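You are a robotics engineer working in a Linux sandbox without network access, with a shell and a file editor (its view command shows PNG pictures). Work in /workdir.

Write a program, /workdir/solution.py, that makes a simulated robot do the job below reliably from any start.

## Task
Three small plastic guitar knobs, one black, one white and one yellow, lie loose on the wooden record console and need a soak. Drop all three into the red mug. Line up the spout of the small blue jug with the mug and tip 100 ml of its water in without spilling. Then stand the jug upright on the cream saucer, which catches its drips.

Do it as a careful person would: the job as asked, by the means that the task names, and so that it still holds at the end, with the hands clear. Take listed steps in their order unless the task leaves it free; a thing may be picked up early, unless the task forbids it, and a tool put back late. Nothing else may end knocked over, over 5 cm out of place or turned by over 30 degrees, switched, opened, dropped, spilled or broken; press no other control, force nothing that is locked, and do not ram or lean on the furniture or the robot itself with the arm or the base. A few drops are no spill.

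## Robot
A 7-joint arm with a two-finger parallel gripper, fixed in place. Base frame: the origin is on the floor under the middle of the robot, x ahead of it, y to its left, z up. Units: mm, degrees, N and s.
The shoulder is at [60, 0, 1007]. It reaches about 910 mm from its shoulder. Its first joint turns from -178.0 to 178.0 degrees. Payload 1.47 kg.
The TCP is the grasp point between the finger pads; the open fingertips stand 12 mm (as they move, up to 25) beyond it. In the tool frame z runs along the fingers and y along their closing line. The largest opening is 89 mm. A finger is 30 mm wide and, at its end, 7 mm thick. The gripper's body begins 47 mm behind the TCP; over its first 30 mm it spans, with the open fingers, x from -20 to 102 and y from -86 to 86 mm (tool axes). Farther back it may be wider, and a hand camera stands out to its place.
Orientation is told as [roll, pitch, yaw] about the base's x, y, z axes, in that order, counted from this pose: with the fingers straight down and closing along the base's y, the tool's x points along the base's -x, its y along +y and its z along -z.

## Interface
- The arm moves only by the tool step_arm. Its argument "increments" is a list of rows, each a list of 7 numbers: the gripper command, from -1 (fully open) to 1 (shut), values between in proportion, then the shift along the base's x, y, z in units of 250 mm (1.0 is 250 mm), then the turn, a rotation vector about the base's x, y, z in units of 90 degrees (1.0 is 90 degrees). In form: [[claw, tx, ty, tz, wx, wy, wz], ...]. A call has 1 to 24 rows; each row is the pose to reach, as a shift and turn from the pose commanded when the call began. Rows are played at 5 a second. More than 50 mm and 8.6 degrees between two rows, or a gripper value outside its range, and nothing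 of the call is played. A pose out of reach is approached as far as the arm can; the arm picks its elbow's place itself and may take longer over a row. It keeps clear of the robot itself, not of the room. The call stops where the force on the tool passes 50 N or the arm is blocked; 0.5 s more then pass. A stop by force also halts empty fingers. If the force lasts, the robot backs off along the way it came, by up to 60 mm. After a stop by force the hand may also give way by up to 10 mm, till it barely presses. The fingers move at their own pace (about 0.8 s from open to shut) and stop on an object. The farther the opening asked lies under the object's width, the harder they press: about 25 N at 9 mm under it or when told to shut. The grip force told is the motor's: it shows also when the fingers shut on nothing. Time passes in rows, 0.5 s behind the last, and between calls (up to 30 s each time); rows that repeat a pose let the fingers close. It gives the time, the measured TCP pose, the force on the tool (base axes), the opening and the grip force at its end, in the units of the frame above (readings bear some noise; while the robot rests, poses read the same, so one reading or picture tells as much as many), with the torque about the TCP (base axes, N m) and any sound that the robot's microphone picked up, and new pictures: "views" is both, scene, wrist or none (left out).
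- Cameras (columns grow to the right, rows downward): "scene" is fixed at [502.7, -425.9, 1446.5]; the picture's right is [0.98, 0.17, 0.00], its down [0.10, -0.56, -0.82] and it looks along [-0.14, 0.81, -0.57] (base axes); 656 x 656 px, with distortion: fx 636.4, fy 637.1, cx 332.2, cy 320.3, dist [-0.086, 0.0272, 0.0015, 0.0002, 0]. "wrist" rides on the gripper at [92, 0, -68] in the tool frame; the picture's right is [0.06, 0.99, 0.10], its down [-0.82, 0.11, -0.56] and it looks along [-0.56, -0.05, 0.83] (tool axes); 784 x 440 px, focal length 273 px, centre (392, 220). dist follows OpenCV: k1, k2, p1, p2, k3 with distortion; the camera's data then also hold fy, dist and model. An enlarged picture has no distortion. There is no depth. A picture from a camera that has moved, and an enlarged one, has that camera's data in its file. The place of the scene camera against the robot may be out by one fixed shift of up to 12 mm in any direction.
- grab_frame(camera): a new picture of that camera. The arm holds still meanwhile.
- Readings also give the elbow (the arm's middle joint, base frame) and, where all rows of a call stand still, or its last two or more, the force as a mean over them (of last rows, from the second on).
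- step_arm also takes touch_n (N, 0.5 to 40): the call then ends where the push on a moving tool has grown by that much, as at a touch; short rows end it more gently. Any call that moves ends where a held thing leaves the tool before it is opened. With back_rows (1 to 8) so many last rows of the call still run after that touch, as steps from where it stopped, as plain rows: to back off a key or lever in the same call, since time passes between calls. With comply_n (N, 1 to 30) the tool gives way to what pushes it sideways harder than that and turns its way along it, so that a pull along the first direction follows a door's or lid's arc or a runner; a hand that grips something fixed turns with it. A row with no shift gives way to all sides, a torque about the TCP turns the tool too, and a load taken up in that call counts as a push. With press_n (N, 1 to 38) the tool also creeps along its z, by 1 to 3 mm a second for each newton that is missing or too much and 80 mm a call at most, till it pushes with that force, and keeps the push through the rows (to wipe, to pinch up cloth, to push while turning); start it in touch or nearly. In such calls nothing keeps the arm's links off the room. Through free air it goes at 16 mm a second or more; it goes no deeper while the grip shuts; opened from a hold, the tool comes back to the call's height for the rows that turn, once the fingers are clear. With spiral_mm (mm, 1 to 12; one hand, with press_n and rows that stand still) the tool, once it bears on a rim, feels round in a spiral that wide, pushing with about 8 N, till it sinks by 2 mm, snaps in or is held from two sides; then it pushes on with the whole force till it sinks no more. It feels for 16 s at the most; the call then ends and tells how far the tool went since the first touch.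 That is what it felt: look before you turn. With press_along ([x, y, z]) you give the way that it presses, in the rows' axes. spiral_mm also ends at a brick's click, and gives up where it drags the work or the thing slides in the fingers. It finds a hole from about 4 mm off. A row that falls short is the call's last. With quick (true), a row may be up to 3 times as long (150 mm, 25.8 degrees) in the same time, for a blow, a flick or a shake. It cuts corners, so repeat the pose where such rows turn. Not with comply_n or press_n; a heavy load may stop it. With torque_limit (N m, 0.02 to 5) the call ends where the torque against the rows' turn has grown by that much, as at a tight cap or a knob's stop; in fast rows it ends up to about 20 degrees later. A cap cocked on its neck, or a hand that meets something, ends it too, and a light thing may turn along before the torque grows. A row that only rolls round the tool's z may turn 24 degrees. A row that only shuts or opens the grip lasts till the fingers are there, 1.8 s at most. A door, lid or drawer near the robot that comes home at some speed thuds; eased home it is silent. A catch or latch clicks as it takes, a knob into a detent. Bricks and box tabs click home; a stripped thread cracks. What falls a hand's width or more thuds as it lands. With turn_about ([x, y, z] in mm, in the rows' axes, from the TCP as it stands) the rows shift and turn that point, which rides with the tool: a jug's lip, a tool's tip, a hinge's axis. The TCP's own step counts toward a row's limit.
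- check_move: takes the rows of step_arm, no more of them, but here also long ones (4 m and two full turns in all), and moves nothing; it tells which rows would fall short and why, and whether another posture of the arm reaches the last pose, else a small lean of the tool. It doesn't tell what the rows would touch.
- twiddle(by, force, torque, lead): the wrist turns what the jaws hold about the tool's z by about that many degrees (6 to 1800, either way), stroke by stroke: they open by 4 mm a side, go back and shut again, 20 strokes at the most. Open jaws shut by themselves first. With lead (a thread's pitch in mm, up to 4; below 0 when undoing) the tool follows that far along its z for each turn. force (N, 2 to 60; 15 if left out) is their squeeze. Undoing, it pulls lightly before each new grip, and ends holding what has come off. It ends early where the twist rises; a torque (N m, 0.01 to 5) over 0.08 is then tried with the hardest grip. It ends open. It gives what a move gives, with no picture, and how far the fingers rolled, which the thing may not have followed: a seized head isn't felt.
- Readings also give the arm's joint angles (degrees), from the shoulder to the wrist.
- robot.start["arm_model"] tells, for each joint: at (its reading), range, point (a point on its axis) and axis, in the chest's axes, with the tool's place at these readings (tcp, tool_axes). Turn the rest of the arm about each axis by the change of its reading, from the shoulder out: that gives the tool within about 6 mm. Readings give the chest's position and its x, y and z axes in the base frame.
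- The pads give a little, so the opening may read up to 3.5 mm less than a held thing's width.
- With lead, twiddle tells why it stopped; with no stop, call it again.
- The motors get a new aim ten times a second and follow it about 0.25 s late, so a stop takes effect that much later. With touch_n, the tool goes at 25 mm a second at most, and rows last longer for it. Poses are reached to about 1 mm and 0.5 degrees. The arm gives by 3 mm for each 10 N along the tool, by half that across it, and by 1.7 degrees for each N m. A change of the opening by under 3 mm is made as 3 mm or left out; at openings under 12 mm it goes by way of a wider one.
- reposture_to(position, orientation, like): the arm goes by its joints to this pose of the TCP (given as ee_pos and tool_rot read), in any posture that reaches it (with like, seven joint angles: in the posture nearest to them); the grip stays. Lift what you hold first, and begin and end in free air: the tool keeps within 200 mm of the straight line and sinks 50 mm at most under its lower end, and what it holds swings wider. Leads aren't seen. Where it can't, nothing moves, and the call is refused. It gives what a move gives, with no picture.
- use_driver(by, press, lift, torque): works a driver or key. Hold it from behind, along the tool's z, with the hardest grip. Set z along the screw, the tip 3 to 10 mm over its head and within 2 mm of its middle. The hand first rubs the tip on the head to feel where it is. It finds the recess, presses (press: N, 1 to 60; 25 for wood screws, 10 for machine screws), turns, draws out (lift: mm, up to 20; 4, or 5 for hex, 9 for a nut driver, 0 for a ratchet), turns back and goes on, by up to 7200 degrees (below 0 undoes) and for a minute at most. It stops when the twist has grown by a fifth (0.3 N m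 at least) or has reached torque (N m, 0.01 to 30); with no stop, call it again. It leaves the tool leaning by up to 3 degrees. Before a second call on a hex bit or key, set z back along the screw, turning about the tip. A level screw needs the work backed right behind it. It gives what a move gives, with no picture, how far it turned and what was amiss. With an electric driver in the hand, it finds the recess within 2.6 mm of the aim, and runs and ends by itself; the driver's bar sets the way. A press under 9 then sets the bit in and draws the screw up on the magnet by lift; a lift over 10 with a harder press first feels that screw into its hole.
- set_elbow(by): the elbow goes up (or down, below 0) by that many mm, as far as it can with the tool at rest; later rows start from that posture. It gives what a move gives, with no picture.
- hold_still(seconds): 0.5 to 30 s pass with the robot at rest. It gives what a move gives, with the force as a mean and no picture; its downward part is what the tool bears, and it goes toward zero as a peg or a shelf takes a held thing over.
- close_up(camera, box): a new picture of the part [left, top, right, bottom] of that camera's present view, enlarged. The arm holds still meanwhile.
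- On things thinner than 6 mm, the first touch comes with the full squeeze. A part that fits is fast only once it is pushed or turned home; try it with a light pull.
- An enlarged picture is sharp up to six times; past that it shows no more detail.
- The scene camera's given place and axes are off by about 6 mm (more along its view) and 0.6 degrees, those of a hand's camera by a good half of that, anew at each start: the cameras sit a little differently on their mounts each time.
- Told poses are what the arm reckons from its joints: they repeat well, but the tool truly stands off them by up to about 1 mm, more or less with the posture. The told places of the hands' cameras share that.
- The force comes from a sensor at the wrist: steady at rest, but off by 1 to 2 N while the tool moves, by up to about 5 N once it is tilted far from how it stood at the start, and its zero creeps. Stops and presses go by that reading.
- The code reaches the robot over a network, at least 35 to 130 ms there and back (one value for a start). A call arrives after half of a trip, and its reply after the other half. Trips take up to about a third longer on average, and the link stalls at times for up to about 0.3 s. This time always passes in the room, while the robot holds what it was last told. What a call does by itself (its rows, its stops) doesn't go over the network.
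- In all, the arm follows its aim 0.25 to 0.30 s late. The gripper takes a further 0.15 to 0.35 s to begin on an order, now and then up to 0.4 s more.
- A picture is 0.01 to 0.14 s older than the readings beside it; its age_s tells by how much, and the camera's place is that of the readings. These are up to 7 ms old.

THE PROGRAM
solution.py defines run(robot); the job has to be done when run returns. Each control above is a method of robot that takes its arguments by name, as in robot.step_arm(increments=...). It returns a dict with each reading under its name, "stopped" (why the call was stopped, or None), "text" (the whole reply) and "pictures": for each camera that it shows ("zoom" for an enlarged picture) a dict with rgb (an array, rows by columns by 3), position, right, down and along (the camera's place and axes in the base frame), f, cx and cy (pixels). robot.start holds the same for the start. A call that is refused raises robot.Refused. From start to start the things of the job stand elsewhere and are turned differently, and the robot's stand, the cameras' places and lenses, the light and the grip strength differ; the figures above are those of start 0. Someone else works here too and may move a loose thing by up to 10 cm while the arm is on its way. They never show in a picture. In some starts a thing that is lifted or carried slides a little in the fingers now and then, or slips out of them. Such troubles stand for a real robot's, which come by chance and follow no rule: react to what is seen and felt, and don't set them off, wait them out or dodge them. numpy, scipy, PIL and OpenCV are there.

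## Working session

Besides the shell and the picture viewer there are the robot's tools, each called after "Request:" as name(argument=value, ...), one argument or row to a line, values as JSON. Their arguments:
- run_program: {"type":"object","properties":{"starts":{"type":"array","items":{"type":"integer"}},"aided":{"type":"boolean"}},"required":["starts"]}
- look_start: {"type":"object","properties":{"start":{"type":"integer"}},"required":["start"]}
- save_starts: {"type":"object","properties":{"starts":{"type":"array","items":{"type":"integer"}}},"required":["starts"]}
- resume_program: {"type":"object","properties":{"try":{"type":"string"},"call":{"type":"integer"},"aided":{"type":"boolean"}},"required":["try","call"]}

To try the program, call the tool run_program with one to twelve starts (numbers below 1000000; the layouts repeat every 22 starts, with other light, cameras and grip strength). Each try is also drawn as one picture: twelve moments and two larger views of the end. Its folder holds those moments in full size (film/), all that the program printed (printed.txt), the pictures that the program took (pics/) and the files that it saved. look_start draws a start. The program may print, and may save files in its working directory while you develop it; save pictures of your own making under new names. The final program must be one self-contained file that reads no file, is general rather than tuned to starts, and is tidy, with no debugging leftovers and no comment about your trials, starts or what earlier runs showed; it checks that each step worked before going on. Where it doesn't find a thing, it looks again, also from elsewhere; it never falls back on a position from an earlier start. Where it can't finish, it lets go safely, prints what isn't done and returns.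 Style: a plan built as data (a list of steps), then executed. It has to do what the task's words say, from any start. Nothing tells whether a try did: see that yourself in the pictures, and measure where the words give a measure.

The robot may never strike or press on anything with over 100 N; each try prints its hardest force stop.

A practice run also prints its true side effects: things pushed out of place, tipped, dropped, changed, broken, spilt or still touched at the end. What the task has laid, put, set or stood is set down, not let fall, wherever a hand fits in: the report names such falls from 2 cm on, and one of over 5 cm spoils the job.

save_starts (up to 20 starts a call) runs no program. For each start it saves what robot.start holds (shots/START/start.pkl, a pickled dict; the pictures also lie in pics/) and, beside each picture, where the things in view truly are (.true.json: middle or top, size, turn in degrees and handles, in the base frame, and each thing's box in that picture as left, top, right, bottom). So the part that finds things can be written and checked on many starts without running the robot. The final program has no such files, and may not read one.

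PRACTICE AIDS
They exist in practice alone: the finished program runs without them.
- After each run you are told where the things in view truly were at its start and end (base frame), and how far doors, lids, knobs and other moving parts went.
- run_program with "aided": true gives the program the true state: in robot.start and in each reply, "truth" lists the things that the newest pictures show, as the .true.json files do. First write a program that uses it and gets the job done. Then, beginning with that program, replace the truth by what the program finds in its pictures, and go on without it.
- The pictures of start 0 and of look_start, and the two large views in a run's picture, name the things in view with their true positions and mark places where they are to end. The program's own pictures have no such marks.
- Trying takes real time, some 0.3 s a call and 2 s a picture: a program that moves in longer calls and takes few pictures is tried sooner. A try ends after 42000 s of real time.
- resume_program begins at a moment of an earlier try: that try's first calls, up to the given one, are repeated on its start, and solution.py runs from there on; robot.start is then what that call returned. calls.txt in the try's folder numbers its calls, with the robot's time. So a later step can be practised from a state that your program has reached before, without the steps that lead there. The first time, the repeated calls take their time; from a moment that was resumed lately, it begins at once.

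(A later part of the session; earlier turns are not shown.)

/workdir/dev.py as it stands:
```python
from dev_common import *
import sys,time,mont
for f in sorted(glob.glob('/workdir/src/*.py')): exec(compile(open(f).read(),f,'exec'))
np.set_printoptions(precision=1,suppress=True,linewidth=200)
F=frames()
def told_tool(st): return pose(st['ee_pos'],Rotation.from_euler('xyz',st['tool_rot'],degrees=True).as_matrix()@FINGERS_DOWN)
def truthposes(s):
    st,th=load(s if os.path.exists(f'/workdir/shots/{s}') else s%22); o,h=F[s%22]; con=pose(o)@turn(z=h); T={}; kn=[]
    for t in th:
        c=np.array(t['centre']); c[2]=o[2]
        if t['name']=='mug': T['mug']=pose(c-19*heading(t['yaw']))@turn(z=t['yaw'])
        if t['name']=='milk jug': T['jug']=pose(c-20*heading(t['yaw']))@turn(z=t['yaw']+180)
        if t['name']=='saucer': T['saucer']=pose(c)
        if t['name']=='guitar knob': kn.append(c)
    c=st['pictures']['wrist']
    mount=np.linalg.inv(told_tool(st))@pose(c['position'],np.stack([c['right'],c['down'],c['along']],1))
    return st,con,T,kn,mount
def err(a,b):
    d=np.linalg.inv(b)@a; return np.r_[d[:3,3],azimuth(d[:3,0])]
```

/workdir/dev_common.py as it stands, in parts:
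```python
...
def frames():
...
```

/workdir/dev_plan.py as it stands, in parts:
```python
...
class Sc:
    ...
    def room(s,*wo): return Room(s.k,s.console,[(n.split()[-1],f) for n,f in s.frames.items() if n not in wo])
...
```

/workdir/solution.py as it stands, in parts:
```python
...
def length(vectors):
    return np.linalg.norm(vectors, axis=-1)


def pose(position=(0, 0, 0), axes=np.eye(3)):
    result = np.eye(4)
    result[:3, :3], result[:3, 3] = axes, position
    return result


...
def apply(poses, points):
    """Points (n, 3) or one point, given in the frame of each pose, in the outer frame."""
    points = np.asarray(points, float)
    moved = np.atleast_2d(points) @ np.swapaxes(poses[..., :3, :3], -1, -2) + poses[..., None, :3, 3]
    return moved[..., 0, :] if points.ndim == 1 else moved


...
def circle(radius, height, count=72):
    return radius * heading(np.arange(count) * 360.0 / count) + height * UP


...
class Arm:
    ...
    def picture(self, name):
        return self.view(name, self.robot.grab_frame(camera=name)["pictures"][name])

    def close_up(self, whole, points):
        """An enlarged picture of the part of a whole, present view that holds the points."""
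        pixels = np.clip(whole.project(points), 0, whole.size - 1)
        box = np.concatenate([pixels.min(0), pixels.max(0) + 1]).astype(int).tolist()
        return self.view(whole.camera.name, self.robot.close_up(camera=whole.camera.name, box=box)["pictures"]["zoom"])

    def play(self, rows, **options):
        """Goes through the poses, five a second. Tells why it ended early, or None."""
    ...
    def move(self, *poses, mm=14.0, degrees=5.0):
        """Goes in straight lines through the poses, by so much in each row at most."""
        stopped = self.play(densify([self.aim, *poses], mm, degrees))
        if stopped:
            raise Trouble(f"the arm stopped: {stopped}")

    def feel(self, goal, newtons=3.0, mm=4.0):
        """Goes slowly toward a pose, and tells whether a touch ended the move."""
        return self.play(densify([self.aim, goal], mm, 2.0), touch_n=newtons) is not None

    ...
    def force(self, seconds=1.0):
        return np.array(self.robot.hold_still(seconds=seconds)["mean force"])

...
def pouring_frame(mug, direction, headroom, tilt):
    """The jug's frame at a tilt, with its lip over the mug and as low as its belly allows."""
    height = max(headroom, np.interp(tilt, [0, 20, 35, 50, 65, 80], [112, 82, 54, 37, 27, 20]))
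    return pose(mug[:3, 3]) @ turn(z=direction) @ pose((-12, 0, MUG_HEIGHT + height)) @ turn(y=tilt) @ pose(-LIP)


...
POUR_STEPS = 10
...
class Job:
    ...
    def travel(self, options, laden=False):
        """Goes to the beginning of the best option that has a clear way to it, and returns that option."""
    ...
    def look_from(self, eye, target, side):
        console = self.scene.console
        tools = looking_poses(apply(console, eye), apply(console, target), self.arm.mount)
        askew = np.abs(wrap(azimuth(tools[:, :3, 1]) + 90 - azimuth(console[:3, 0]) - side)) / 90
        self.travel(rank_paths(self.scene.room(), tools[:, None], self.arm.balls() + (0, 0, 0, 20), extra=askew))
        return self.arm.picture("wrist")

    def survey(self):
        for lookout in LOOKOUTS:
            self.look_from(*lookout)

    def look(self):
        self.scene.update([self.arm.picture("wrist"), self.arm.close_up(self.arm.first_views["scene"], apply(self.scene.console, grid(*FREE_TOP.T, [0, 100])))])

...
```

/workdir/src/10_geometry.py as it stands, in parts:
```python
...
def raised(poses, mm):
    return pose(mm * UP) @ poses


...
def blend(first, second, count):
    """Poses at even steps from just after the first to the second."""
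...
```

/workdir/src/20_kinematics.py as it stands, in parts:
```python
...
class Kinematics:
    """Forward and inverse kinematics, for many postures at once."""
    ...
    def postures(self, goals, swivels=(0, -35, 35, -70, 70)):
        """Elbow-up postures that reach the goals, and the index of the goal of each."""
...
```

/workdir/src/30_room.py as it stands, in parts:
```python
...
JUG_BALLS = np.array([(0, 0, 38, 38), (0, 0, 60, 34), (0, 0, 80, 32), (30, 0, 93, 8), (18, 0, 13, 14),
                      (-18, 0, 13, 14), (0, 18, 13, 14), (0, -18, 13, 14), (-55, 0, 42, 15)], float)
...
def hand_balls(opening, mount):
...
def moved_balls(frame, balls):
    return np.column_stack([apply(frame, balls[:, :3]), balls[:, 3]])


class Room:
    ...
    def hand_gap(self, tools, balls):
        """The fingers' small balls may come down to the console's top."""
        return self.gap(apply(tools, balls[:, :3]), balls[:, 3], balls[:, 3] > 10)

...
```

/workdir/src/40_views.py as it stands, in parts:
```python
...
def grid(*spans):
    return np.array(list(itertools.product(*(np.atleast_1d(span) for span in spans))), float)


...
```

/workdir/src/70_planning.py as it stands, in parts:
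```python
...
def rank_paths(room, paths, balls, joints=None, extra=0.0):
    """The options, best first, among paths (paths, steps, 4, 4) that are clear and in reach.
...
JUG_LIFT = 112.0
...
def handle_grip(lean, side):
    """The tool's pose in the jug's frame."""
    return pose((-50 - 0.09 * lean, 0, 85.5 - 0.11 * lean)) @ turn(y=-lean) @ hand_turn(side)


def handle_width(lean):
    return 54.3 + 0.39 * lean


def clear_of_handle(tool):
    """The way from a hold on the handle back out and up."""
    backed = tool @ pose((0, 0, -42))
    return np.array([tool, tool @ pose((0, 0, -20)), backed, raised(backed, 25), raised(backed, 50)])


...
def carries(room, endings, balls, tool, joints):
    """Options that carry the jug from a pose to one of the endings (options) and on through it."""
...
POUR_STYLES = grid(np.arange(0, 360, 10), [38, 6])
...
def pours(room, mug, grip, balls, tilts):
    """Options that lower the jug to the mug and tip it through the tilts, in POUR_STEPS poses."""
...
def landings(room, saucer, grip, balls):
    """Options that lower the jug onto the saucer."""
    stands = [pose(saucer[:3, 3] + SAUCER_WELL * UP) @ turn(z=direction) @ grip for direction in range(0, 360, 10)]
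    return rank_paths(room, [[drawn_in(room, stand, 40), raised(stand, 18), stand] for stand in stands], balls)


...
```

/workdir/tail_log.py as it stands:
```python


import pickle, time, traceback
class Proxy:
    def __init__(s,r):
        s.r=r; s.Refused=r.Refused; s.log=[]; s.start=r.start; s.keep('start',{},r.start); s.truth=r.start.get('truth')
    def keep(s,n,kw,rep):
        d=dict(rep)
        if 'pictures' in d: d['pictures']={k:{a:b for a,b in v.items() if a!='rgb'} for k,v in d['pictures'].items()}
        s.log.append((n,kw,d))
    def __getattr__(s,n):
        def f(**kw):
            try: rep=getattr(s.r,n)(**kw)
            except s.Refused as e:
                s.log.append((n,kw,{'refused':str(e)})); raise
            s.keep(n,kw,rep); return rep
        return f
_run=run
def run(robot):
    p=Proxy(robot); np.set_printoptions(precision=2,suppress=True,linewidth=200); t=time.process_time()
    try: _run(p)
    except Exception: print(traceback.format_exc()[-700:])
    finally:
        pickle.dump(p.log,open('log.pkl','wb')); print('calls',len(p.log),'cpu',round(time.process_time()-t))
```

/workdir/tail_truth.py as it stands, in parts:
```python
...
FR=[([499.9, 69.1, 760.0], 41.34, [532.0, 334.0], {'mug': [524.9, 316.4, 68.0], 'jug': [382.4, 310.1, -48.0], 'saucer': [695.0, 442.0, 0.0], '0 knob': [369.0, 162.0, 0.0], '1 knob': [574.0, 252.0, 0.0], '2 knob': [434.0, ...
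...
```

```bash
cd /workdir && cat > dev_plan2.py <<'EOF'
from dev_plan import *
tilts=(38,86)
for s in map(int,sys.argv[1:]):
  st,con,T,kn,mount=truthposes(s); k=Kinematics(st); sc=Sc(k,con,T)
  jug,mug,saucer=T['jug'],T['mug'],T['saucer']; room,beyond=sc.room('jug'),sc.room('jug','saucer')
  for hold in grid([-16,-8,0,6,14,22,30,40],[-90,90]):
        grip=handle_grip(*hold)
        balls = np.vstack([hand_balls(handle_width(hold[0]), mount), moved_balls(np.linalg.inv(grip), JUG_BALLS)])
        path = np.concatenate([clear_of_handle(jug @ grip)[::-1], blend(jug @ grip, raised(jug @ grip, JUG_LIFT), 4)])
        hb=hand_balls(handle_width(hold[0])+20, mount); G=rank_paths(room, [path], hb)
        P=pours(room,mug,grip,balls,tilts); S=landings(beyond,saucer,grip,balls)
        print(s,hold,'gap',room.hand_gap(path,hb).min().round(),[g.postures[-1,6].round().item() for g in G],sorted(set(int(POUR_STYLES[p.index,0]) for p in P))[:12],len(set(int(p.index)*10 for p in S)),[len(carries(room,P,balls,path[-1],g.postures[-1])) for g in G],[len(carries(beyond,S,balls,p.path[0],p.postures[0])) for p in P[:3]])
EOF
python3 dev_plan2.py 11 9
```

```text
11 [-16. -90.] gap 60.0 [-133.0, -118.0, -98.0, -146.0] [] 36 [0, 0, 0, 0] []
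11 [-16.  90.] gap 60.0 [47.0, 62.0, 82.0, 34.0] [] 36 [0, 0, 0, 0] []
11 [ -8. -90.] gap 60.0 [-126.0, -116.0, -137.0, -100.0] [] 36 [0, 0, 0, 0] []
11 [-8. 90.] gap 60.0 [54.0, 64.0, 43.0, 80.0] [] 36 [0, 0, 0, 0] []
11 [  0. -90.] gap 60.0 [-121.0, -128.0, -115.0, -103.0] [] 28 [0, 0, 0, 0] []
11 [ 0. 90.] gap 60.0 [59.0, 52.0, 65.0, 77.0] [] 28 [0, 0, 0, 0] []
11 [  6. -90.] gap 61.0 [-118.0, -122.0, -115.0, -105.0, -132.0] [] 24 [0, 0, 0, 0, 0] []
11 [ 6. 90.] gap 61.0 [62.0, 58.0, 65.0, 75.0, 48.0] [] 24 [0, 0, 0, 0, 0] []
11 [ 14. -90.] gap 62.0 [-115.0, -115.0, -116.0, -114.0, -117.0] [] 21 [0, 0, 0, 0, 0] []
11 [14. 90.] gap 62.0 [65.0, 65.0, 64.0, 66.0, 63.0] [] 21 [0, 0, 0, 0, 0] []
11 [ 22. -90.] gap 65.0 [-113.0, -110.0, -117.0, -102.0, -126.0] [] 18 [0, 0, 0, 0, 0] []
11 [22. 90.] gap 63.0 [67.0, 70.0, 63.0, 78.0, 54.0] [] 18 [0, 0, 0, 0, 0] []
11 [ 30. -90.] gap 61.0 [-112.0, -105.0, -118.0, -96.0, -130.0] [] 18 [0, 0, 0, 0, 0] []
11 [30. 90.] gap 59.0 [68.0, 75.0, 62.0, 84.0, 50.0] [] 18 [0, 0, 0, 0, 0] []
11 [ 40. -90.] gap 49.0 [-111.0, -102.0, -121.0, -93.0, -133.0] [] 12 [0, 0, 0, 0, 0] []
11 [40. 90.] gap 49.0 [69.0, 78.0, 59.0, 87.0, 47.0] [] 13 [0, 0, 0, 0, 0] []
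9 [-16. -90.] gap 22.0 [27.0, 36.0, 17.0, 45.0] [] 36 [0, 0, 0, 0] []
9 [-16.  90.] gap 22.0 [-153.0, -144.0, -135.0, -163.0] [] 36 [0, 0, 0, 0] []
9 [ -8. -90.] gap 16.0 [19.0, 30.0, 43.0, 7.0] [230] 36 [3, 0, 0, 3] [51, 37, 51]
9 [-8. 90.] gap 16.0 [-150.0, -138.0, -161.0, -173.0] [] 36 [0, 0, 0, 0] []
9 [  0. -90.] gap 11.0 [10.0, 23.0, 39.0, -3.0] [220, 230] 36 [6, 3, 0, 6] [47, 60, 46]
9 [ 0. 90.] gap 11.0 [-142.0, -157.0, -170.0] [] 36 [0, 0, 0] []
9 [  6. -90.] gap 7.0 [3.0, 17.0, 35.0, -10.0] [180, 190, 200, 210, 220, 230] 36 [21, 18, 0, 21] [60, 60, 60]
9 [ 6. 90.] gap 7.0 [-146.0, -163.0] [] 36 [0, 0] []
9 [ 14. -90.] gap 1.0 [] [160, 170, 180, 190, 200, 210, 220, 230] 36 [] [60, 60, 60]
9 [14. 90.] gap 1.0 [] [] 36 [] []
9 [ 22. -90.] gap -3.0 [] [30, 160, 170, 180, 190, 200, 210, 220, 230] 35 [] [60, 60, 60]
9 [22. 90.] gap -3.0 [] [30] 35 [] [51, 30, 24]
9 [ 30. -90.] gap -3.0 [] [30, 40, 90, 160, 170, 180, 190, 200, 210, 220, 230] 25 [] [48, 48, 45]
9 [30. 90.] gap -3.0 [] [30, 40, 90] 26 [] [37, 24, 39]
9 [ 40. -90.] gap -1.0 [] [30, 40, 50, 60, 70, 80, 90, 160, 170, 180, 190, 200] 11 [] [17, 18, 16]
9 [40. 90.] gap -1.0 [] [30, 40, 50, 60, 70, 80, 90, 220, 230] 14 [] [23, 24, 19]
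```

```bash
cd /workdir && cat > exp1.py <<'EOF'


def run(robot):
    job=Job(robot); arm=job.arm; sc=job.scene
    lay=int(np.argmin([length(np.array(f[0][:2])-sc.console[:2,3]) for f in FR]))
    TH={4:60,6:105,8:72,15:76,17:80,19:85,0:67,7:90}[lay]
    job.survey(); job.look()
    def peer():
        m=apply(np.linalg.inv(sc.console),sc.frames["jug"][:3,3])
        for d,side in (((0,60,225),90),((0,0,225),90)):
            v=job.look_from(m+d,m+(1,0,70),side); arm.close_up(v,apply(sc.frames["jug"],np.vstack([circle(42,100),circle(40,35)])))
    peer(); job.look()
    jug=sc.frames['jug']; room=sc.room('jug')
    spots=apply(sc.console,grid([120,180,240],[120,200,280],30))
    spots=[p for p in spots if length((p-sc.frames['mug'][:3,3])[:2])>100]
    def plan():
      for hold in [(22,-90),(22,90),(30,-90),(14,-90),(14,90)]:
        grip=handle_grip(*hold); w=handle_width(hold[0])
        balls=np.vstack([hand_balls(w,arm.mount),moved_balls(np.linalg.inv(grip),JUG_BALLS)])
        path=np.concatenate([clear_of_handle(jug@grip)[::-1],blend(jug@grip,raised(jug@grip,JUG_LIFT),4)])
        for g in rank_paths(room,[path],hand_balls(w+20,arm.mount))[:2]:
            for p in spots:
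                for way in carries(room,pours(room,pose(p),grip,balls,(38,TH)),balls,path[-1],g.postures[-1])[:1]:
                    if way.cost<1.5: return grip,w,g,way,pose(p)
    grip,w,g,way,mug=plan()
    arm.grip(w+20); job.travel([g]); job.look(); arm.move(*g.path[:5],mm=9); arm.grip(0); arm.picture('wrist')
    arm.move(g.path[-1],mm=10); arm.move(*way.path[:-POUR_STEPS+3],mm=14,degrees=4); f0=arm.force()
    def tip(a,b,step):
        return arm.play(np.array([pouring_frame(mug,POUR_STYLES[way.index,0],t)@grip for t in np.linspace(a,b,int(abs(b-a)/step)+1)]))
    tip(38,TH,0.8); arm.force(3); arm.picture('wrist')
    t=[t for t in robot.log[-1][2]['truth'] if t['name']=='milk jug'][0]
    tip(TH,38,2.5); print(TH,'true tilt',t['tilt'],f0,arm.force()-f0)
    arm.move(*way.path[:-POUR_STEPS+2][::-1],g.path[-1],raised(g.path[4],12),mm=14,degrees=4); arm.feel(raised(g.path[4],-6))
    arm.grip(w+20); arm.move(*g.path[:5][::-1],mm=9); job.look(); peer()
EOF
cat src/*.py tail_truth.py exp1.py tail_log.py > solution.py
```

```text
(no output)
```

Request:
run_program(
  starts=[48,50,52,59,61,63,44,51],
  aided=true,
)

```text
start 48: the program ran to its end; ended at 14 s after 11 calls; force stops 0; side effects: none; picture: runs/016_start48/film.png
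truly, at the start (base frame, mm): guitar knob middle [318.0, 252.0, 774.0], turned -132.0 degrees; mug middle [441.0, 383.0, 814.0], turned 103.0 degrees; guitar knob middle [529.0, 253.0, 774.0], turned -51.0 degrees; guitar knob middle [282.0, 328.0, 774.0], turned 88.0 degrees; milk jug middle [407.0, 143.0, 817.0], turned -114.0 degrees; saucer middle [627.0, 398.0, 777.0], turned -6.0 degrees; record washer felt lips middle [309.0, 521.0, 929.0], slid to -0.0 (shut 0.0, open 4.0); record washer suction arm middle [353.0, 556.0, 936.0], turned to 0.0 degrees (shut 0.0, open 50.0); record washer platter middle [186.0, 659.0, 909.0], turned to -0.0 degrees (shut 0.0, open 360.0); record washer middle [198.0, 644.0, 873.0], turned -52.0 degrees
truly, at the end (base frame, mm): guitar knob middle [318.0, 252.0, 774.0], turned -132.0 degrees; mug middle [441.0, 383.0, 814.0], turned 103.0 degrees; guitar knob middle [529.0, 253.0, 774.0], turned -51.0 degrees; guitar knob middle [282.0, 328.0, 774.0], turned 88.0 degrees; milk jug middle [407.0, 143.0, 817.0], turned -114.0 degrees; saucer middle [627.0, 398.0, 777.0], turned -6.0 degrees; mixer phono fader middle [483.0, 46.0, 830.0], slid to 0.0 (shut 0.0, open 70.0); mixer phono mute button middle [566.0, 119.0, 825.0], slid to -0.0 (shut 0.0, open 3.0); mixer phono pan knob middle [602.0, 141.0, 832.0], turned to 135.0 degrees (shut 0.0, open 270.0); mixer tape fader middle [515.0, 6.0, 830.0], slid to 0.0 (shut 0.0, open 70.0); mixer tape mute button middle [599.0, 78.0, 825.0], slid to -0.0 (shut 0.0, open 3.0); mixer phono tone knob middle [637.0, 168.0, 832.0], turned to 135.0 degrees (shut 0.0, open 270.0); mixer tape pan knob middle [635.0, 100.0, 832.0], turned to 135.0 degrees (shut 0.0, open 270.0); mixer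 synth fader middle [548.0, -35.0, 830.0], slid to 0.0 (shut 0.0, open 70.0); mixer phono gain knob middle [671.0, 196.0, 832.0], turned to 135.0 degrees (shut 0.0, open 270.0); mixer synth mute button middle [631.0, 37.0, 825.0], slid to -0.0 (shut 0.0, open 3.0)
truly, parts that move: record washer felt lips slides from 0 (shut) to 4 (open) mm: -0 at the start, -0 to -0 on the way, -0 at the end; record washer suction arm turns from 0 (shut) to 50 (open) degrees: 0 at the start, 0 to 0 on the way, 0 at the end; record washer platter turns from 0 (shut) to 360 (open) degrees: -0 at the start, -0 to -0 on the way, -0 at the end; mixer phono mute button slides from 0 (shut) to 3 (open) mm: -0 at the start, -0 to -0 on the way, -0 at the end; mixer phono pan knob turns from 0 (shut) to 270 (open) degrees: 135 at the start, 135 to 135 on the way, 135 at the end; mixer phono fader slides from 0 (shut) to 70 (open) mm: 0 at the start, 0 to 0 on the way, 0 at the end; mixer phono tone knob turns from 0 (shut) to 270 (open) degrees: 135 at the start, 135 to 135 on the way, 135 at the end; mixer tape mute button slides from 0 (shut) to 3 (open) mm: -0 at the start, -0 to -0 on the way, -0 at the end
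File "solution.py", line 930, in run
    try: _run(p)
         ~~~~^^^
  File "solution.py", line 887, in run
    peer(); job.look()
    ~~~~^^
  File "solution.py", line 886, in peer
    v=job.look_from(m+d,m+(1,0,70),side); arm.close_up(v,apply(sc.frames["jug"],np.vstack([circle(42,100),circle(40,35)])))
  File "solution.py", line 754, in look_from
    self.travel(rank_paths(self.scene.room(), tools[:, None], self.arm.balls() + (0, 0, 0, 20), extra=askew))
    ~~~~~~~~~~~^^^^^^^^^^^^^^^^^^^^^^^^^^^^^^^^^^^^^^^^^^^^^^^^^^^^^^^^^^^^^^^^^^^^^^^^^^^^^^^^^^^^^^^^^^^^^^
  File "solution.py", line 748, in travel
    raise Trouble("there is no clear way")
<run_path>.Trouble: there is no clear way

calls 12 cpu 0

start 50: the program ran to its end; ended at 13 s after 11 calls; force stops 0; side effects: none; picture: runs/016_start50/film.png
truly, at the start (base frame, mm): guitar knob middle [530.0, 143.0, 776.0], turned 36.0 degrees; mug middle [370.0, 332.0, 817.0], turned 90.0 degrees; guitar knob middle [487.0, 375.0, 776.0], turned 49.0 degrees; guitar knob middle [451.0, 228.0, 776.0], turned 142.0 degrees; milk jug middle [381.0, 159.0, 820.0], turned 26.0 degrees; saucer middle [615.0, 335.0, 780.0], turned -149.0 degrees; mixer phono fader middle [487.0, -13.0, 833.0], slid to 0.0 (shut 0.0, open 70.0); record washer felt lips middle [314.0, 462.0, 932.0], slid to -0.0 (shut 0.0, open 4.0); mixer tape fader middle [519.0, -54.0, 833.0], slid to 0.0 (shut 0.0, open 70.0); mixer phono mute button middle [570.0, 59.0, 828.0], slid to -0.0 (shut 0.0, open 3.0); record washer suction arm middle [359.0, 497.0, 939.0], turned to 0.0 degrees (shut 0.0, open 50.0)
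truly, at the end (base frame, mm): guitar knob middle [530.0, 143.0, 776.0], turned 36.0 degrees; mug middle [370.0, 332.0, 817.0], turned 90.0 degrees; guitar knob middle [487.0, 375.0, 776.0], turned 49.0 degrees; guitar knob middle [451.0, 228.0, 776.0], turned 142.0 degrees; milk jug middle [381.0, 159.0, 820.0], turned 26.0 degrees; saucer middle [615.0, 335.0, 780.0], turned -149.0 degrees; mixer phono fader middle [487.0, -13.0, 833.0], slid to 0.0 (shut 0.0, open 70.0); mixer phono mute button middle [570.0, 59.0, 828.0], slid to -0.0 (shut 0.0, open 3.0); mixer tape fader middle [519.0, -54.0, 833.0], slid to 0.0 (shut 0.0, open 70.0); mixer phono pan knob middle [607.0, 81.0, 835.0], turned to 135.0 degrees (shut 0.0, open 270.0); mixer tape mute button middle [603.0, 18.0, 828.0], slid to -0.0 (shut 0.0, open 3.0); mixer phono tone knob middle [641.0, 109.0, 835.0], turned to 135.0 degrees (shut 0.0, open 270.0); mixer tape pan knob middle [639.0, 41.0, 835.0], turned to 135.0 degrees (shut 0.0, open 270.0); mixer synth mute button middle [635.0, -22.0, 828.0], slid to -0.0 (shut 0.0, open 3.0); mixer phono gain knob middle [676.0, 136.0, 835.0], turned to 135.0 degrees (shut 0.0, open 270.0); mixer tape tone knob middle [673.0, 68.0, 835.0], turned to 135.0 degrees (shut 0.0, open 270.0)
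truly, parts that move: mixer phono fader slides from 0 (shut) to 70 (open) mm: 0 at the start, 0 to 0 on the way, 0 at the end; record washer felt lips slides from 0 (shut) to 4 (open) mm: -0 at the start, -0 to -0 on the way, -0 at the end; mixer tape fader slides from 0 (shut) to 70 (open) mm: 0 at the start, 0 to 0 on the way, 0 at the end; mixer phono mute button slides from 0 (shut) to 3 (open) mm: -0 at the start, -0 to -0 on the way, -0 at the end; record washer suction arm turns from 0 (shut) to 50 (open) degrees: 0 at the start, 0 to 0 on the way, 0 at the end; mixer phono pan knob turns from 0 (shut) to 270 (open) degrees: 135 at the start, 135 to 135 on the way, 135 at the end; mixer phono tone knob turns from 0 (shut) to 270 (open) degrees: 135 at the start, 135 to 135 on the way, 135 at the end; mixer tape mute button slides from 0 (shut) to 3 (open) mm: -0 at the start, -0 to -0 on the way, -0 at the end
File "solution.py", line 930, in run
    try: _run(p)
         ~~~~^^^
  File "solution.py", line 887, in run
    peer(); job.look()
    ~~~~^^
  File "solution.py", line 886, in peer
    v=job.look_from(m+d,m+(1,0,70),side); arm.close_up(v,apply(sc.frames["jug"],np.vstack([circle(42,100),circle(40,35)])))
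  File "solution.py", line 754, in look_from
    self.travel(rank_paths(self.scene.room(), tools[:, None], self.arm.balls() + (0, 0, 0, 20), extra=askew))
    ~~~~~~~~~~~^^^^^^^^^^^^^^^^^^^^^^^^^^^^^^^^^^^^^^^^^^^^^^^^^^^^^^^^^^^^^^^^^^^^^^^^^^^^^^^^^^^^^^^^^^^^^^
  File "solution.py", line 748, in travel
    raise Trouble("there is no clear way")
<run_path>.Trouble: there is no clear way

calls 12 cpu 0

start 52: the program ran to its end; ended at 12 s after 11 calls; force stops 0; side effects: none; picture: runs/016_start52/film.png
truly, at the start (base frame, mm): guitar knob middle [233.0, -596.0, 770.0], turned -54.0 degrees; mug middle [385.0, -386.0, 811.0], turned -19.0 degrees; guitar knob middle [353.0, -240.0, 770.0], turned 59.0 degrees; guitar knob middle [158.0, -426.0, 770.0], turned -1.0 degrees; milk jug middle [182.0, -522.0, 813.0], turned 155.0 degrees; saucer middle [442.0, -627.0, 773.0], turned 31.0 degrees; record washer felt lips middle [515.0, -339.0, 926.0], slid to -0.0 (shut 0.0, open 4.0); record washer suction arm middle [553.0, -382.0, 933.0], turned to 0.0 degrees (shut 0.0, open 50.0); record washer platter middle [648.0, -210.0, 906.0], turned to -0.0 degrees (shut 0.0, open 360.0); record washer vacuum switch middle [502.0, -71.0, 829.0], turned to -0.0 degrees (shut 0.0, open 50.0); record washer middle [633.0, -223.0, 869.0], turned -139.0 degrees; record washer pump button middle [563.0, -35.0, 836.0], slid to -0.0 (shut 0.0, open 3.0)
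truly, at the end (base frame, mm): guitar knob middle [233.0, -596.0, 770.0], turned -54.0 degrees; mug middle [385.0, -386.0, 811.0], turned -19.0 degrees; guitar knob middle [353.0, -240.0, 770.0], turned 59.0 degrees; guitar knob middle [158.0, -426.0, 770.0], turned -1.0 degrees; milk jug middle [182.0, -522.0, 813.0], turned 155.0 degrees; saucer middle [442.0, -627.0, 773.0], turned 31.0 degrees; mixer phono mute button middle [125.0, -613.0, 822.0], slid to -0.0 (shut 0.0, open 3.0); mixer phono pan knob middle [149.0, -649.0, 828.0], turned to 135.0 degrees (shut 0.0, open 270.0); mixer phono tone knob middle [177.0, -682.0, 828.0], turned to 135.0 degrees (shut 0.0, open 270.0); mixer phono fader middle [49.0, -534.0, 826.0], slid to 0.0 (shut 0.0, open 70.0); mixer tape mute button middle [86.0, -648.0, 822.0], slid to -0.0 (shut 0.0, open 3.0); mixer tape pan knob middle [109.0, -683.0, 828.0], turned to 135.0 degrees (shut 0.0, open 270.0); mixer phono gain knob middle [206.0, -715.0, 828.0], turned to 135.0 degrees (shut 0.0, open 270.0); mixer tape tone knob middle [138.0, -716.0, 828.0], turned to 135.0 degrees (shut 0.0, open 270.0); mixer tape fader middle [10.0, -568.0, 826.0], slid to 0.0 (shut 0.0, open 70.0); mixer synth mute button middle [46.0, -682.0, 822.0], slid to -0.0 (shut 0.0, open 3.0)
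truly, parts that move: record washer felt lips slides from 0 (shut) to 4 (open) mm: -0 at the start, -0 to -0 on the way, -0 at the end; record washer suction arm turns from 0 (shut) to 50 (open) degrees: 0 at the start, 0 to 0 on the way, 0 at the end; record washer platter turns from 0 (shut) to 360 (open) degrees: -0 at the start, -0 to -0 on the way, -0 at the end; record washer vacuum switch turns from 0 (shut) to 50 (open) degrees: -0 at the start, -0 to -0 on the way, -0 at the end; record washer pump button slides from 0 (shut) to 3 (open) mm: -0 at the start, -0 to -0 on the way, -0 at the end; mixer phono mute button slides from 0 (shut) to 3 (open) mm: -0 at the start, -0 to -0 on the way, -0 at the end; mixer phono fader slides from 0 (shut) to 70 (open) mm: 0 at the start, 0 to 0 on the way, 0 at the end; mixer phono pan knob turns from 0 (shut) to 270 (open) degrees: 135 at the start, 135 to 135 on the way, 135 at the end
File "solution.py", line 930, in run
    try: _run(p)
         ~~~~^^^
  File "solution.py", line 887, in run
    peer(); job.look()
    ~~~~^^
  File "solution.py", line 886, in peer
    v=job.look_from(m+d,m+(1,0,70),side); arm.close_up(v,apply(sc.frames["jug"],np.vstack([circle(42,100),circle(40,35)])))
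  File "solution.py", line 754, in look_from
    self.travel(rank_paths(self.scene.room(), tools[:, None], self.arm.balls() + (0, 0, 0, 20), extra=askew))
    ~~~~~~~~~~~^^^^^^^^^^^^^^^^^^^^^^^^^^^^^^^^^^^^^^^^^^^^^^^^^^^^^^^^^^^^^^^^^^^^^^^^^^^^^^^^^^^^^^^^^^^^^^
  File "solution.py", line 748, in travel
    raise Trouble("there is no clear way")
<run_path>.Trouble: there is no clear way

calls 12 cpu 0

start 59: the program ran to its end; ended at 42 s after 27 calls; force stops 0; side effects: milk jug tipped; spilled 130 ml or g; milk jug was dropped, not set down; something was spilt; picture: runs/016_start59/film.png
truly, at the start (base frame, mm): guitar knob middle [382.0, 155.0, 777.0], turned 104.0 degrees; mug middle [446.0, 406.0, 817.0], turned 99.0 degrees; guitar knob middle [276.0, 289.0, 777.0], turned 36.0 degrees; guitar knob middle [403.0, 277.0, 777.0], turned 138.0 degrees; milk jug middle [566.0, 232.0, 820.0], turned 130.0 degrees; saucer middle [642.0, 456.0, 780.0], turned 159.0 degrees; record washer felt lips middle [356.0, 519.0, 932.0], slid to -0.0 (shut 0.0, open 4.0); record washer suction arm middle [400.0, 555.0, 939.0], turned to 0.0 degrees (shut 0.0, open 50.0); record washer platter middle [230.0, 655.0, 912.0], turned to -0.0 degrees (shut 0.0, open 360.0); disc case middle [497.0, 679.0, 1352.0], turned -50.0 degrees; disc case middle [480.0, 696.0, 1352.0], turned -50.0 degrees; disc case middle [472.0, 704.0, 1352.0], turned -50.0 degrees; record washer middle [243.0, 640.0, 876.0], turned -50.0 degrees; disc case middle [468.0, 716.0, 1352.0], turned -50.0 degrees; disc case middle [450.0, 732.0, 1352.0], turned -50.0 degrees; record washer vacuum switch middle [88.0, 512.0, 836.0], turned to -0.0 degrees (shut 0.0,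 open 50.0)
truly, at the end (base frame, mm): guitar knob middle [382.0, 155.0, 777.0], turned 104.0 degrees; mug middle [446.0, 406.0, 817.0], turned 99.0 degrees; guitar knob middle [276.0, 289.0, 777.0], turned 36.0 degrees; guitar knob middle [403.0, 277.0, 777.0], turned 138.0 degrees; milk jug middle [463.0, 226.0, 800.0], turned -164.0 degrees; saucer middle [642.0, 456.0, 780.0], turned 159.0 degrees; mixer phono mute button middle [622.0, 122.0, 828.0], slid to -0.0 (shut 0.0, open 3.0); mixer phono fader middle [540.0, 48.0, 833.0], slid to 0.0 (shut 0.0, open 70.0); mixer phono pan knob middle [657.0, 145.0, 835.0], turned to 135.0 degrees (shut 0.0, open 270.0); mixer tape mute button middle [655.0, 82.0, 828.0], slid to -0.0 (shut 0.0, open 3.0); mixer tape fader middle [573.0, 8.0, 833.0], slid to 0.0 (shut 0.0, open 70.0); mixer tape pan knob middle [690.0, 105.0, 835.0], turned to 135.0 degrees (shut 0.0, open 270.0); mixer phono tone knob middle [691.0, 173.0, 835.0], turned to 135.0 degrees (shut 0.0, open 270.0); mixer synth mute button middle [688.0, 42.0, 828.0], slid to -0.0 (shut 0.0, open 3.0); mixer tape tone knob middle [724.0, 133.0, 835.0], turned to 135.0 degrees (shut 0.0, open 270.0); mixer synth fader middle [606.0, -32.0, 833.0], slid to 0.0 (shut 0.0, open 70.0)
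truly, parts that move: record washer felt lips slides from 0 (shut) to 4 (open) mm: -0 at the start, -0 to -0 on the way, -0 at the end; record washer suction arm turns from 0 (shut) to 50 (open) degrees: 0 at the start, 0 to 0 on the way, 0 at the end; record washer platter turns from 0 (shut) to 360 (open) degrees: -0 at the start, -0 to -0 on the way, -0 at the end; record washer vacuum switch turns from 0 (shut) to 50 (open) degrees: -0 at the start, -0 to -0 on the way, -0 at the end; mixer phono mute button slides from 0 (shut) to 3 (open) mm: -0 at the start, -0 to -0 on the way, -0 at the end; mixer phono fader slides from 0 (shut) to 70 (open) mm: 0 at the start, 0 to 0 on the way, 0 at the end; mixer phono pan knob turns from 0 (shut) to 270 (open) degrees: 135 at the start, 135 to 135 on the way, 135 at the end; mixer phono tone knob turns from 0 (shut) to 270 (open) degrees: 135 at the start, 135 to 135 on the way, 135 at the end
Traceback (most recent call last):
  File "solution.py", line 930, in run
    try: _run(p)
         ~~~~^^^
  File "solution.py", line 902, in run
    arm.move(g.path[-1],mm=10); arm.move(*way.path[:-POUR_STEPS+3],mm=14,degrees=4); f0=arm.force()
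                                ~~~~~~~~^^^^^^^^^^^^^^^^^^^^^^^^^^^^^^^^^^^^^^^^^^^
  File "solution.py", line 496, in move
    raise Trouble(f"the arm stopped: {stopped}")
<run_path>.Trouble: the arm stopped: stopped in row 21: the held thing left the tool; the commanded pose is now the measured one

calls 28 cpu 1

start 61: the program ran to its end; ended at 13 s after 11 calls; force stops 0; side effects: none; picture: runs/016_start61/film.png
truly, at the start (base frame, mm): guitar knob middle [490.0, 276.0, 760.0], turned -49.0 degrees; mug middle [341.0, 440.0, 801.0], turned -123.0 degrees; guitar knob middle [454.0, 471.0, 760.0], turned -146.0 degrees; guitar knob middle [199.0, 342.0, 760.0], turned -99.0 degrees; milk jug middle [390.0, 336.0, 804.0], turned -19.0 degrees; saucer middle [636.0, 440.0, 764.0], turned 140.0 degrees; record washer felt lips middle [256.0, 559.0, 916.0], slid to -0.0 (shut 0.0, open 4.0); record washer platter middle [126.0, 690.0, 896.0], turned to -0.0 degrees (shut 0.0, open 360.0); record washer suction arm middle [299.0, 596.0, 923.0], turned to 0.0 degrees (shut 0.0, open 50.0); record washer vacuum switch middle [-12.0, 542.0, 820.0], turned to -0.0 degrees (shut 0.0, open 50.0); record washer pump button middle [-48.0, 603.0, 826.0], slid to -0.0 (shut 0.0, open 3.0); record washer middle [139.0, 675.0, 860.0], turned -48.0 degrees; record washer motor switch middle [-104.0, 647.0, 820.0], turned to -0.0 degrees (shut 0.0, open 50.0); disc case middle [366.0, 747.0, 1336.0], turned -48.0 degrees; disc case middle [374.0, 739.0, 1336.0], turned -48.0 degrees; disc case middle [391.0, 723.0, 1336.0], turned -48.0 degrees
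truly, at the end (base frame, mm): guitar knob middle [490.0, 276.0, 760.0], turned -49.0 degrees; mug middle [341.0, 440.0, 801.0], turned -123.0 degrees; guitar knob middle [454.0, 471.0, 760.0], turned -146.0 degrees; guitar knob middle [199.0, 342.0, 760.0], turned -99.0 degrees; milk jug middle [390.0, 336.0, 804.0], turned -19.0 degrees; saucer middle [636.0, 440.0, 764.0], turned 140.0 degrees; mixer phono mute button middle [535.0, 171.0, 812.0], slid to -0.0 (shut 0.0, open 3.0); mixer phono pan knob middle [570.0, 195.0, 819.0], turned to 135.0 degrees (shut 0.0, open 270.0); mixer phono fader middle [456.0, 94.0, 817.0], slid to 0.0 (shut 0.0, open 70.0); mixer phono tone knob middle [602.0, 224.0, 819.0], turned to 135.0 degrees (shut 0.0, open 270.0); mixer tape mute button middle [569.0, 132.0, 812.0], slid to -0.0 (shut 0.0, open 3.0); mixer phono gain knob middle [635.0, 254.0, 819.0], turned to 135.0 degrees (shut 0.0, open 270.0); mixer tape pan knob middle [604.0, 156.0, 819.0], turned to 135.0 degrees (shut 0.0, open 270.0); record washer suction arm middle [299.0, 596.0, 923.0], turned to 0.0 degrees (shut 0.0, open 50.0); mixer tape fader middle [490.0, 55.0, 817.0], slid to 0.0 (shut 0.0, open 70.0); mixer tape tone knob middle [637.0, 185.0, 819.0], turned to 135.0 degrees (shut 0.0, open 270.0)
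truly, parts that move: record washer felt lips slides from 0 (shut) to 4 (open) mm: -0 at the start, -0 to -0 on the way, -0 at the end; record washer platter turns from 0 (shut) to 360 (open) degrees: -0 at the start, -0 to -0 on the way, -0 at the end; record washer suction arm turns from 0 (shut) to 50 (open) degrees: 0 at the start, 0 to 0 on the way, 0 at the end; record washer vacuum switch turns from 0 (shut) to 50 (open) degrees: -0 at the start, -0 to -0 on the way, -0 at the end; record washer pump button slides from 0 (shut) to 3 (open) mm: -0 at the start, -0 to -0 on the way, -0 at the end; record washer motor switch turns from 0 (shut) to 50 (open) degrees: -0 at the start, -0 to -0 on the way, -0 at the end; mixer phono mute button slides from 0 (shut) to 3 (open) mm: -0 at the start, -0 to -0 on the way, -0 at the end; mixer phono fader slides from 0 (shut) to 70 (open) mm: 0 at the start, 0 to 0 on the way, 0 at the end
File "solution.py", line 930, in run
    try: _run(p)
         ~~~~^^^
  File "solution.py", line 887, in run
    peer(); job.look()
    ~~~~^^
  File "solution.py", line 886, in peer
    v=job.look_from(m+d,m+(1,0,70),side); arm.close_up(v,apply(sc.frames["jug"],np.vstack([circle(42,100),circle(40,35)])))
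  File "solution.py", line 754, in look_from
    self.travel(rank_paths(self.scene.room(), tools[:, None], self.arm.balls() + (0, 0, 0, 20), extra=askew))
    ~~~~~~~~~~~^^^^^^^^^^^^^^^^^^^^^^^^^^^^^^^^^^^^^^^^^^^^^^^^^^^^^^^^^^^^^^^^^^^^^^^^^^^^^^^^^^^^^^^^^^^^^^
  File "solution.py", line 748, in travel
    raise Trouble("there is no clear way")
<run_path>.Trouble: there is no clear way

calls 12 cpu 0

start 63: the program ran to its end; ended at 16 s after 11 calls; force stops 0; side effects: none; picture: runs/016_start63/film.png
truly, at the start (base frame, mm): guitar knob middle [206.0, -238.0, 766.0], turned -5.0 degrees; mug middle [388.0, -379.0, 807.0], turned -10.0 degrees; guitar knob middle [324.0, -165.0, 766.0], turned 89.0 degrees; guitar knob middle [303.0, -432.0, 766.0], turned -21.0 degrees; milk jug middle [183.0, -393.0, 810.0], turned -131.0 degrees; saucer middle [414.0, -625.0, 770.0], turned 99.0 degrees; mixer tape fader middle [-4.0, -506.0, 823.0], slid to 0.0 (shut 0.0, open 70.0); mixer phono fader middle [34.0, -471.0, 823.0], slid to 0.0 (shut 0.0, open 70.0); mixer synth fader middle [-43.0, -541.0, 823.0], slid to 0.0 (shut 0.0, open 70.0); mixer drums fader middle [-81.0, -576.0, 823.0], slid to 0.0 (shut 0.0, open 70.0); mixer tape mute button middle [73.0, -584.0, 818.0], slid to -0.0 (shut 0.0, open 3.0); mixer phono mute button middle [112.0, -549.0, 818.0], slid to -0.0 (shut 0.0, open 3.0); mixer mic fader middle [-120.0, -611.0, 823.0], slid to 0.0 (shut 0.0, open 70.0); mixer synth mute button middle [35.0, -619.0, 818.0], slid to -0.0 (shut 0.0, open 3.0); mixer tape pan knob middle [98.0, -619.0, 825.0], turned to 135.0 degrees (shut 0.0, open 270.0); mixer phono pan knob middle [136.0, -584.0, 825.0], turned to 135.0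 degrees (shut 0.0, open 270.0)
truly, at the end (base frame, mm): guitar knob middle [206.0, -238.0, 766.0], turned -5.0 degrees; mug middle [388.0, -379.0, 807.0], turned -10.0 degrees; guitar knob middle [303.0, -432.0, 766.0], turned -21.0 degrees; milk jug middle [183.0, -393.0, 810.0], turned -131.0 degrees; saucer middle [414.0, -625.0, 770.0], turned 99.0 degrees; mixer phono mute button middle [112.0, -549.0, 818.0], slid to -0.0 (shut 0.0, open 3.0); mixer phono fader middle [34.0, -471.0, 823.0], slid to 0.0 (shut 0.0, open 70.0); mixer phono pan knob middle [136.0, -584.0, 825.0], turned to 135.0 degrees (shut 0.0, open 270.0); mixer phono tone knob middle [166.0, -617.0, 825.0], turned to 135.0 degrees (shut 0.0, open 270.0); mixer tape mute button middle [73.0, -584.0, 818.0], slid to -0.0 (shut 0.0, open 3.0); mixer tape fader middle [-4.0, -506.0, 823.0], slid to 0.0 (shut 0.0, open 70.0); mixer tape pan knob middle [98.0, -619.0, 825.0], turned to 135.0 degrees (shut 0.0, open 270.0); mixer phono gain knob middle [195.0, -649.0, 825.0], turned to 135.0 degrees (shut 0.0, open 270.0); mixer tape tone knob middle [127.0, -651.0, 825.0], turned to 135.0 degrees (shut 0.0, open 270.0); mixer synth mute button middle [35.0, -619.0, 818.0], slid to -0.0 (shut 0.0, open 3.0); mixer synth fader middle [-43.0, -541.0, 823.0], slid to 0.0 (shut 0.0, open 70.0)
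truly, parts that move: mixer tape fader slides from 0 (shut) to 70 (open) mm: 0 at the start, 0 to 0 on the way, 0 at the end; mixer phono fader slides from 0 (shut) to 70 (open) mm: 0 at the start, 0 to 0 on the way, 0 at the end; mixer synth fader slides from 0 (shut) to 70 (open) mm: 0 at the start, 0 to 0 on the way, 0 at the end; mixer drums fader slides from 0 (shut) to 70 (open) mm: 0 at the start, 0 to 0 on the way, 0 at the end; mixer tape mute button slides from 0 (shut) to 3 (open) mm: -0 at the start, -0 to -0 on the way, -0 at the end; mixer phono mute button slides from 0 (shut) to 3 (open) mm: -0 at the start, -0 to -0 on the way, -0 at the end; mixer mic fader slides from 0 (shut) to 70 (open) mm: 0 at the start, 0 to 0 on the way, 0 at the end; mixer synth mute button slides from 0 (shut) to 3 (open) mm: -0 at the start, -0 to -0 on the way, -0 at the end
File "solution.py", line 930, in run
    try: _run(p)
         ~~~~^^^
  File "solution.py", line 887, in run
    peer(); job.look()
    ~~~~^^
  File "solution.py", line 886, in peer
    v=job.look_from(m+d,m+(1,0,70),side); arm.close_up(v,apply(sc.frames["jug"],np.vstack([circle(42,100),circle(40,35)])))
  File "solution.py", line 754, in look_from
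    self.travel(rank_paths(self.scene.room(), tools[:, None], self.arm.balls() + (0, 0, 0, 20), extra=askew))
    ~~~~~~~~~~~^^^^^^^^^^^^^^^^^^^^^^^^^^^^^^^^^^^^^^^^^^^^^^^^^^^^^^^^^^^^^^^^^^^^^^^^^^^^^^^^^^^^^^^^^^^^^^
  File "solution.py", line 748, in travel
    raise Trouble("there is no clear way")
<run_path>.Trouble: there is no clear way

calls 12 cpu 0

start 44: the program ran to its end; ended at 13 s after 11 calls; force stops 0; side effects: none; picture: runs/016_start44/film.png
truly, at the start (base frame, mm): guitar knob middle [369.0, 162.0, 767.0], turned -94.0 degrees; mug middle [532.0, 334.0, 808.0], turned 68.0 degrees; guitar knob middle [574.0, 252.0, 767.0], turned 101.0 degrees; guitar knob middle [434.0, 425.0, 767.0], turned 29.0 degrees; milk jug middle [369.0, 325.0, 810.0], turned 132.0 degrees; saucer middle [695.0, 442.0, 770.0], turned 135.0 degrees; record washer felt lips middle [301.0, 534.0, 923.0], slid to -0.0 (shut 0.0, open 4.0); record washer suction arm middle [343.0, 571.0, 930.0], turned to 0.0 degrees (shut 0.0, open 50.0); record washer platter middle [171.0, 666.0, 903.0], turned to -0.0 degrees (shut 0.0, open 360.0); record washer vacuum switch middle [33.0, 518.0, 826.0], turned to -0.0 degrees (shut 0.0, open 50.0); record washer pump button middle [-3.0, 579.0, 833.0], slid to -0.0 (shut 0.0, open 3.0); record washer middle [184.0, 651.0, 866.0], turned -49.0 degrees; record washer motor switch middle [-59.0, 623.0, 826.0], turned to -0.0 degrees (shut 0.0, open 50.0)
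truly, at the end (base frame, mm): guitar knob middle [369.0, 162.0, 767.0], turned -94.0 degrees; mug middle [532.0, 334.0, 808.0], turned 68.0 degrees; guitar knob middle [574.0, 252.0, 767.0], turned 101.0 degrees; guitar knob middle [434.0, 425.0, 767.0], turned 29.0 degrees; milk jug middle [369.0, 325.0, 810.0], turned 132.0 degrees; saucer middle [695.0, 442.0, 770.0], turned 135.0 degrees; mixer phono mute button middle [579.0, 146.0, 819.0], slid to -0.0 (shut 0.0, open 3.0); mixer phono pan knob middle [614.0, 170.0, 825.0], turned to 135.0 degrees (shut 0.0, open 270.0); mixer phono fader middle [500.0, 69.0, 823.0], slid to 0.0 (shut 0.0, open 70.0); mixer phono tone knob middle [647.0, 199.0, 825.0], turned to 135.0 degrees (shut 0.0, open 270.0); mixer phono gain knob middle [680.0, 228.0, 825.0], turned to 135.0 degrees (shut 0.0, open 270.0); mixer tape mute button middle [614.0, 107.0, 819.0], slid to -0.0 (shut 0.0, open 3.0); mixer tape pan knob middle [648.0, 131.0, 825.0], turned to 135.0 degrees (shut 0.0, open 270.0); mixer tape fader middle [535.0, 30.0, 823.0], slid to 0.0 (shut 0.0, open 70.0); mixer tape tone knob middle [681.0, 160.0, 825.0], turned to 135.0 degrees (shut 0.0, open 270.0); record sleeve middle [417.0, 315.0, 575.0], turned -49.0 degrees
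truly, parts that move: record washer felt lips slides from 0 (shut) to 4 (open) mm: -0 at the start, -0 to -0 on the way, -0 at the end; record washer suction arm turns from 0 (shut) to 50 (open) degrees: 0 at the start, 0 to 0 on the way, 0 at the end; record washer platter turns from 0 (shut) to 360 (open) degrees: -0 at the start, -0 to -0 on the way, -0 at the end; record washer vacuum switch turns from 0 (shut) to 50 (open) degrees: -0 at the start, -0 to -0 on the way, -0 at the end; record washer pump button slides from 0 (shut) to 3 (open) mm: -0 at the start, -0 to -0 on the way, -0 at the end; record washer motor switch turns from 0 (shut) to 50 (open) degrees: -0 at the start, -0 to -0 on the way, -0 at the end; mixer phono mute button slides from 0 (shut) to 3 (open) mm: -0 at the start, -0 to -0 on the way, -0 at the end; mixer phono fader slides from 0 (shut) to 70 (open) mm: 0 at the start, 0 to 0 on the way, 0 at the end
File "solution.py", line 930, in run
    try: _run(p)
         ~~~~^^^
  File "solution.py", line 887, in run
    peer(); job.look()
    ~~~~^^
  File "solution.py", line 886, in peer
    v=job.look_from(m+d,m+(1,0,70),side); arm.close_up(v,apply(sc.frames["jug"],np.vstack([circle(42,100),circle(40,35)])))
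  File "solution.py", line 754, in look_from
    self.travel(rank_paths(self.scene.room(), tools[:, None], self.arm.balls() + (0, 0, 0, 20), extra=askew))
    ~~~~~~~~~~~^^^^^^^^^^^^^^^^^^^^^^^^^^^^^^^^^^^^^^^^^^^^^^^^^^^^^^^^^^^^^^^^^^^^^^^^^^^^^^^^^^^^^^^^^^^^^^
  File "solution.py", line 748, in travel
    raise Trouble("there is no clear way")
<run_path>.Trouble: there is no clear way

calls 12 cpu 0

start 51: the program ran to its end; ended at 78 s after 43 calls; force stops 0; side effects: spilled 97 ml or g; something was spilt; picture: runs/016_start51/film.png
truly, at the start (base frame, mm): guitar knob middle [206.0, 336.0, 768.0], turned -68.0 degrees; mug middle [299.0, 522.0, 808.0], turned -119.0 degrees; guitar knob middle [246.0, 323.0, 768.0], turned 27.0 degrees; guitar knob middle [153.0, 404.0, 768.0], turned 158.0 degrees; milk jug middle [382.0, 277.0, 810.0], turned -83.0 degrees; saucer middle [508.0, 445.0, 770.0], turned 148.0 degrees; mixer phono fader middle [471.0, 162.0, 823.0], slid to 0.0 (shut 0.0, open 70.0); mixer tape fader middle [510.0, 128.0, 823.0], slid to 0.0 (shut 0.0, open 70.0); mixer phono mute button middle [540.0, 248.0, 819.0], slid to -0.0 (shut 0.0, open 3.0); mixer phono pan knob middle [572.0, 276.0, 825.0], turned to 135.0 degrees (shut 0.0, open 270.0); mixer synth fader middle [549.0, 94.0, 823.0], slid to 0.0 (shut 0.0, open 70.0); mixer tape mute button middle [579.0, 214.0, 819.0], slid to -0.0 (shut 0.0, open 3.0); mixer tape pan knob middle [610.0, 242.0, 825.0], turned to 135.0 degrees (shut 0.0, open 270.0); mixer phono tone knob middle [601.0, 309.0, 825.0], turned to 135.0 degrees (shut 0.0, open 270.0); mixer synth mute button middle [618.0, 179.0, 819.0], slid to -0.0 (shut 0.0, open 3.0); mixer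 drums fader middle [588.0, 59.0, 823.0], slid to 0.0 (shut 0.0, open 70.0)
truly, at the end (base frame, mm): guitar knob middle [206.0, 336.0, 768.0], turned -68.0 degrees; mug middle [299.0, 522.0, 808.0], turned -119.0 degrees; guitar knob middle [246.0, 323.0, 768.0], turned 27.0 degrees; guitar knob middle [153.0, 404.0, 768.0], turned 158.0 degrees; milk jug middle [378.0, 306.0, 810.0], turned -82.0 degrees; saucer middle [508.0, 445.0, 770.0], turned 148.0 degrees; mixer phono mute button middle [540.0, 248.0, 819.0], slid to -0.0 (shut 0.0, open 3.0); mixer phono fader middle [471.0, 162.0, 823.0], slid to 0.0 (shut 0.0, open 70.0); mixer phono tone knob middle [601.0, 309.0, 825.0], turned to 135.0 degrees (shut 0.0, open 270.0); mixer tape mute button middle [579.0, 214.0, 819.0], slid to -0.0 (shut 0.0, open 3.0); mixer tape fader middle [510.0, 128.0, 823.0], slid to 0.0 (shut 0.0, open 70.0); mixer tape pan knob middle [610.0, 242.0, 825.0], turned to 135.0 degrees (shut 0.0, open 270.0); mixer phono gain knob middle [630.0, 342.0, 825.0], turned to 135.0 degrees (shut 0.0, open 270.0); mixer synth fader middle [549.0, 94.0, 823.0], slid to 0.0 (shut 0.0, open 70.0); mixer tape gain knob middle [669.0, 308.0, 825.0], turned to 135.0 degrees (shut 0.0, open 270.0); mixer drums fader middle [588.0, 59.0, 823.0], slid to 0.0 (shut 0.0, open 70.0)
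truly, parts that move: mixer phono fader slides from 0 (shut) to 70 (open) mm: 0 at the start, 0 to 0 on the way, 0 at the end; mixer tape fader slides from 0 (shut) to 70 (open) mm: 0 at the start, 0 to 0 on the way, 0 at the end; mixer phono mute button slides from 0 (shut) to 3 (open) mm: -0 at the start, -0 to -0 on the way, -0 at the end; mixer phono pan knob turns from 0 (shut) to 270 (open) degrees: 135 at the start, 135 to 135 on the way, 135 at the end; mixer synth fader slides from 0 (shut) to 70 (open) mm: 0 at the start, 0 to 0 on the way, 0 at the end; mixer tape mute button slides from 0 (shut) to 3 (open) mm: -0 at the start, -0 to -0 on the way, -0 at the end; mixer tape pan knob turns from 0 (shut) to 270 (open) degrees: 135 at the start, 135 to 135 on the way, 135 at the end; mixer phono tone knob turns from 0 (shut) to 270 (open) degrees: 135 at the start, 135 to 135 on the way, 135 at the end
90 true tilt 74 [ 0.56 -0.68 -3.45] [ 0.04 -0.09  1.08]
  arm.grip(w+20); arm.move(*g.path[:5][::-1],mm=9); job.look(); peer()
                                                                  ~~~~^^
  File "solution.py", line 886, in peer
    v=job.look_from(m+d,m+(1,0,70),side); arm.close_up(v,apply(sc.frames["jug"],np.vstack([circle(42,100),circle(40,35)])))
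  File "solution.py", line 754, in look_from
    self.travel(rank_paths(self.scene.room(), tools[:, None], self.arm.balls() + (0, 0, 0, 20), extra=askew))
    ~~~~~~~~~~~^^^^^^^^^^^^^^^^^^^^^^^^^^^^^^^^^^^^^^^^^^^^^^^^^^^^^^^^^^^^^^^^^^^^^^^^^^^^^^^^^^^^^^^^^^^^^^
  File "solution.py", line 748, in travel
    raise Trouble("there is no clear way")
<run_path>.Trouble: there is no clear way

calls 44 cpu 1
```

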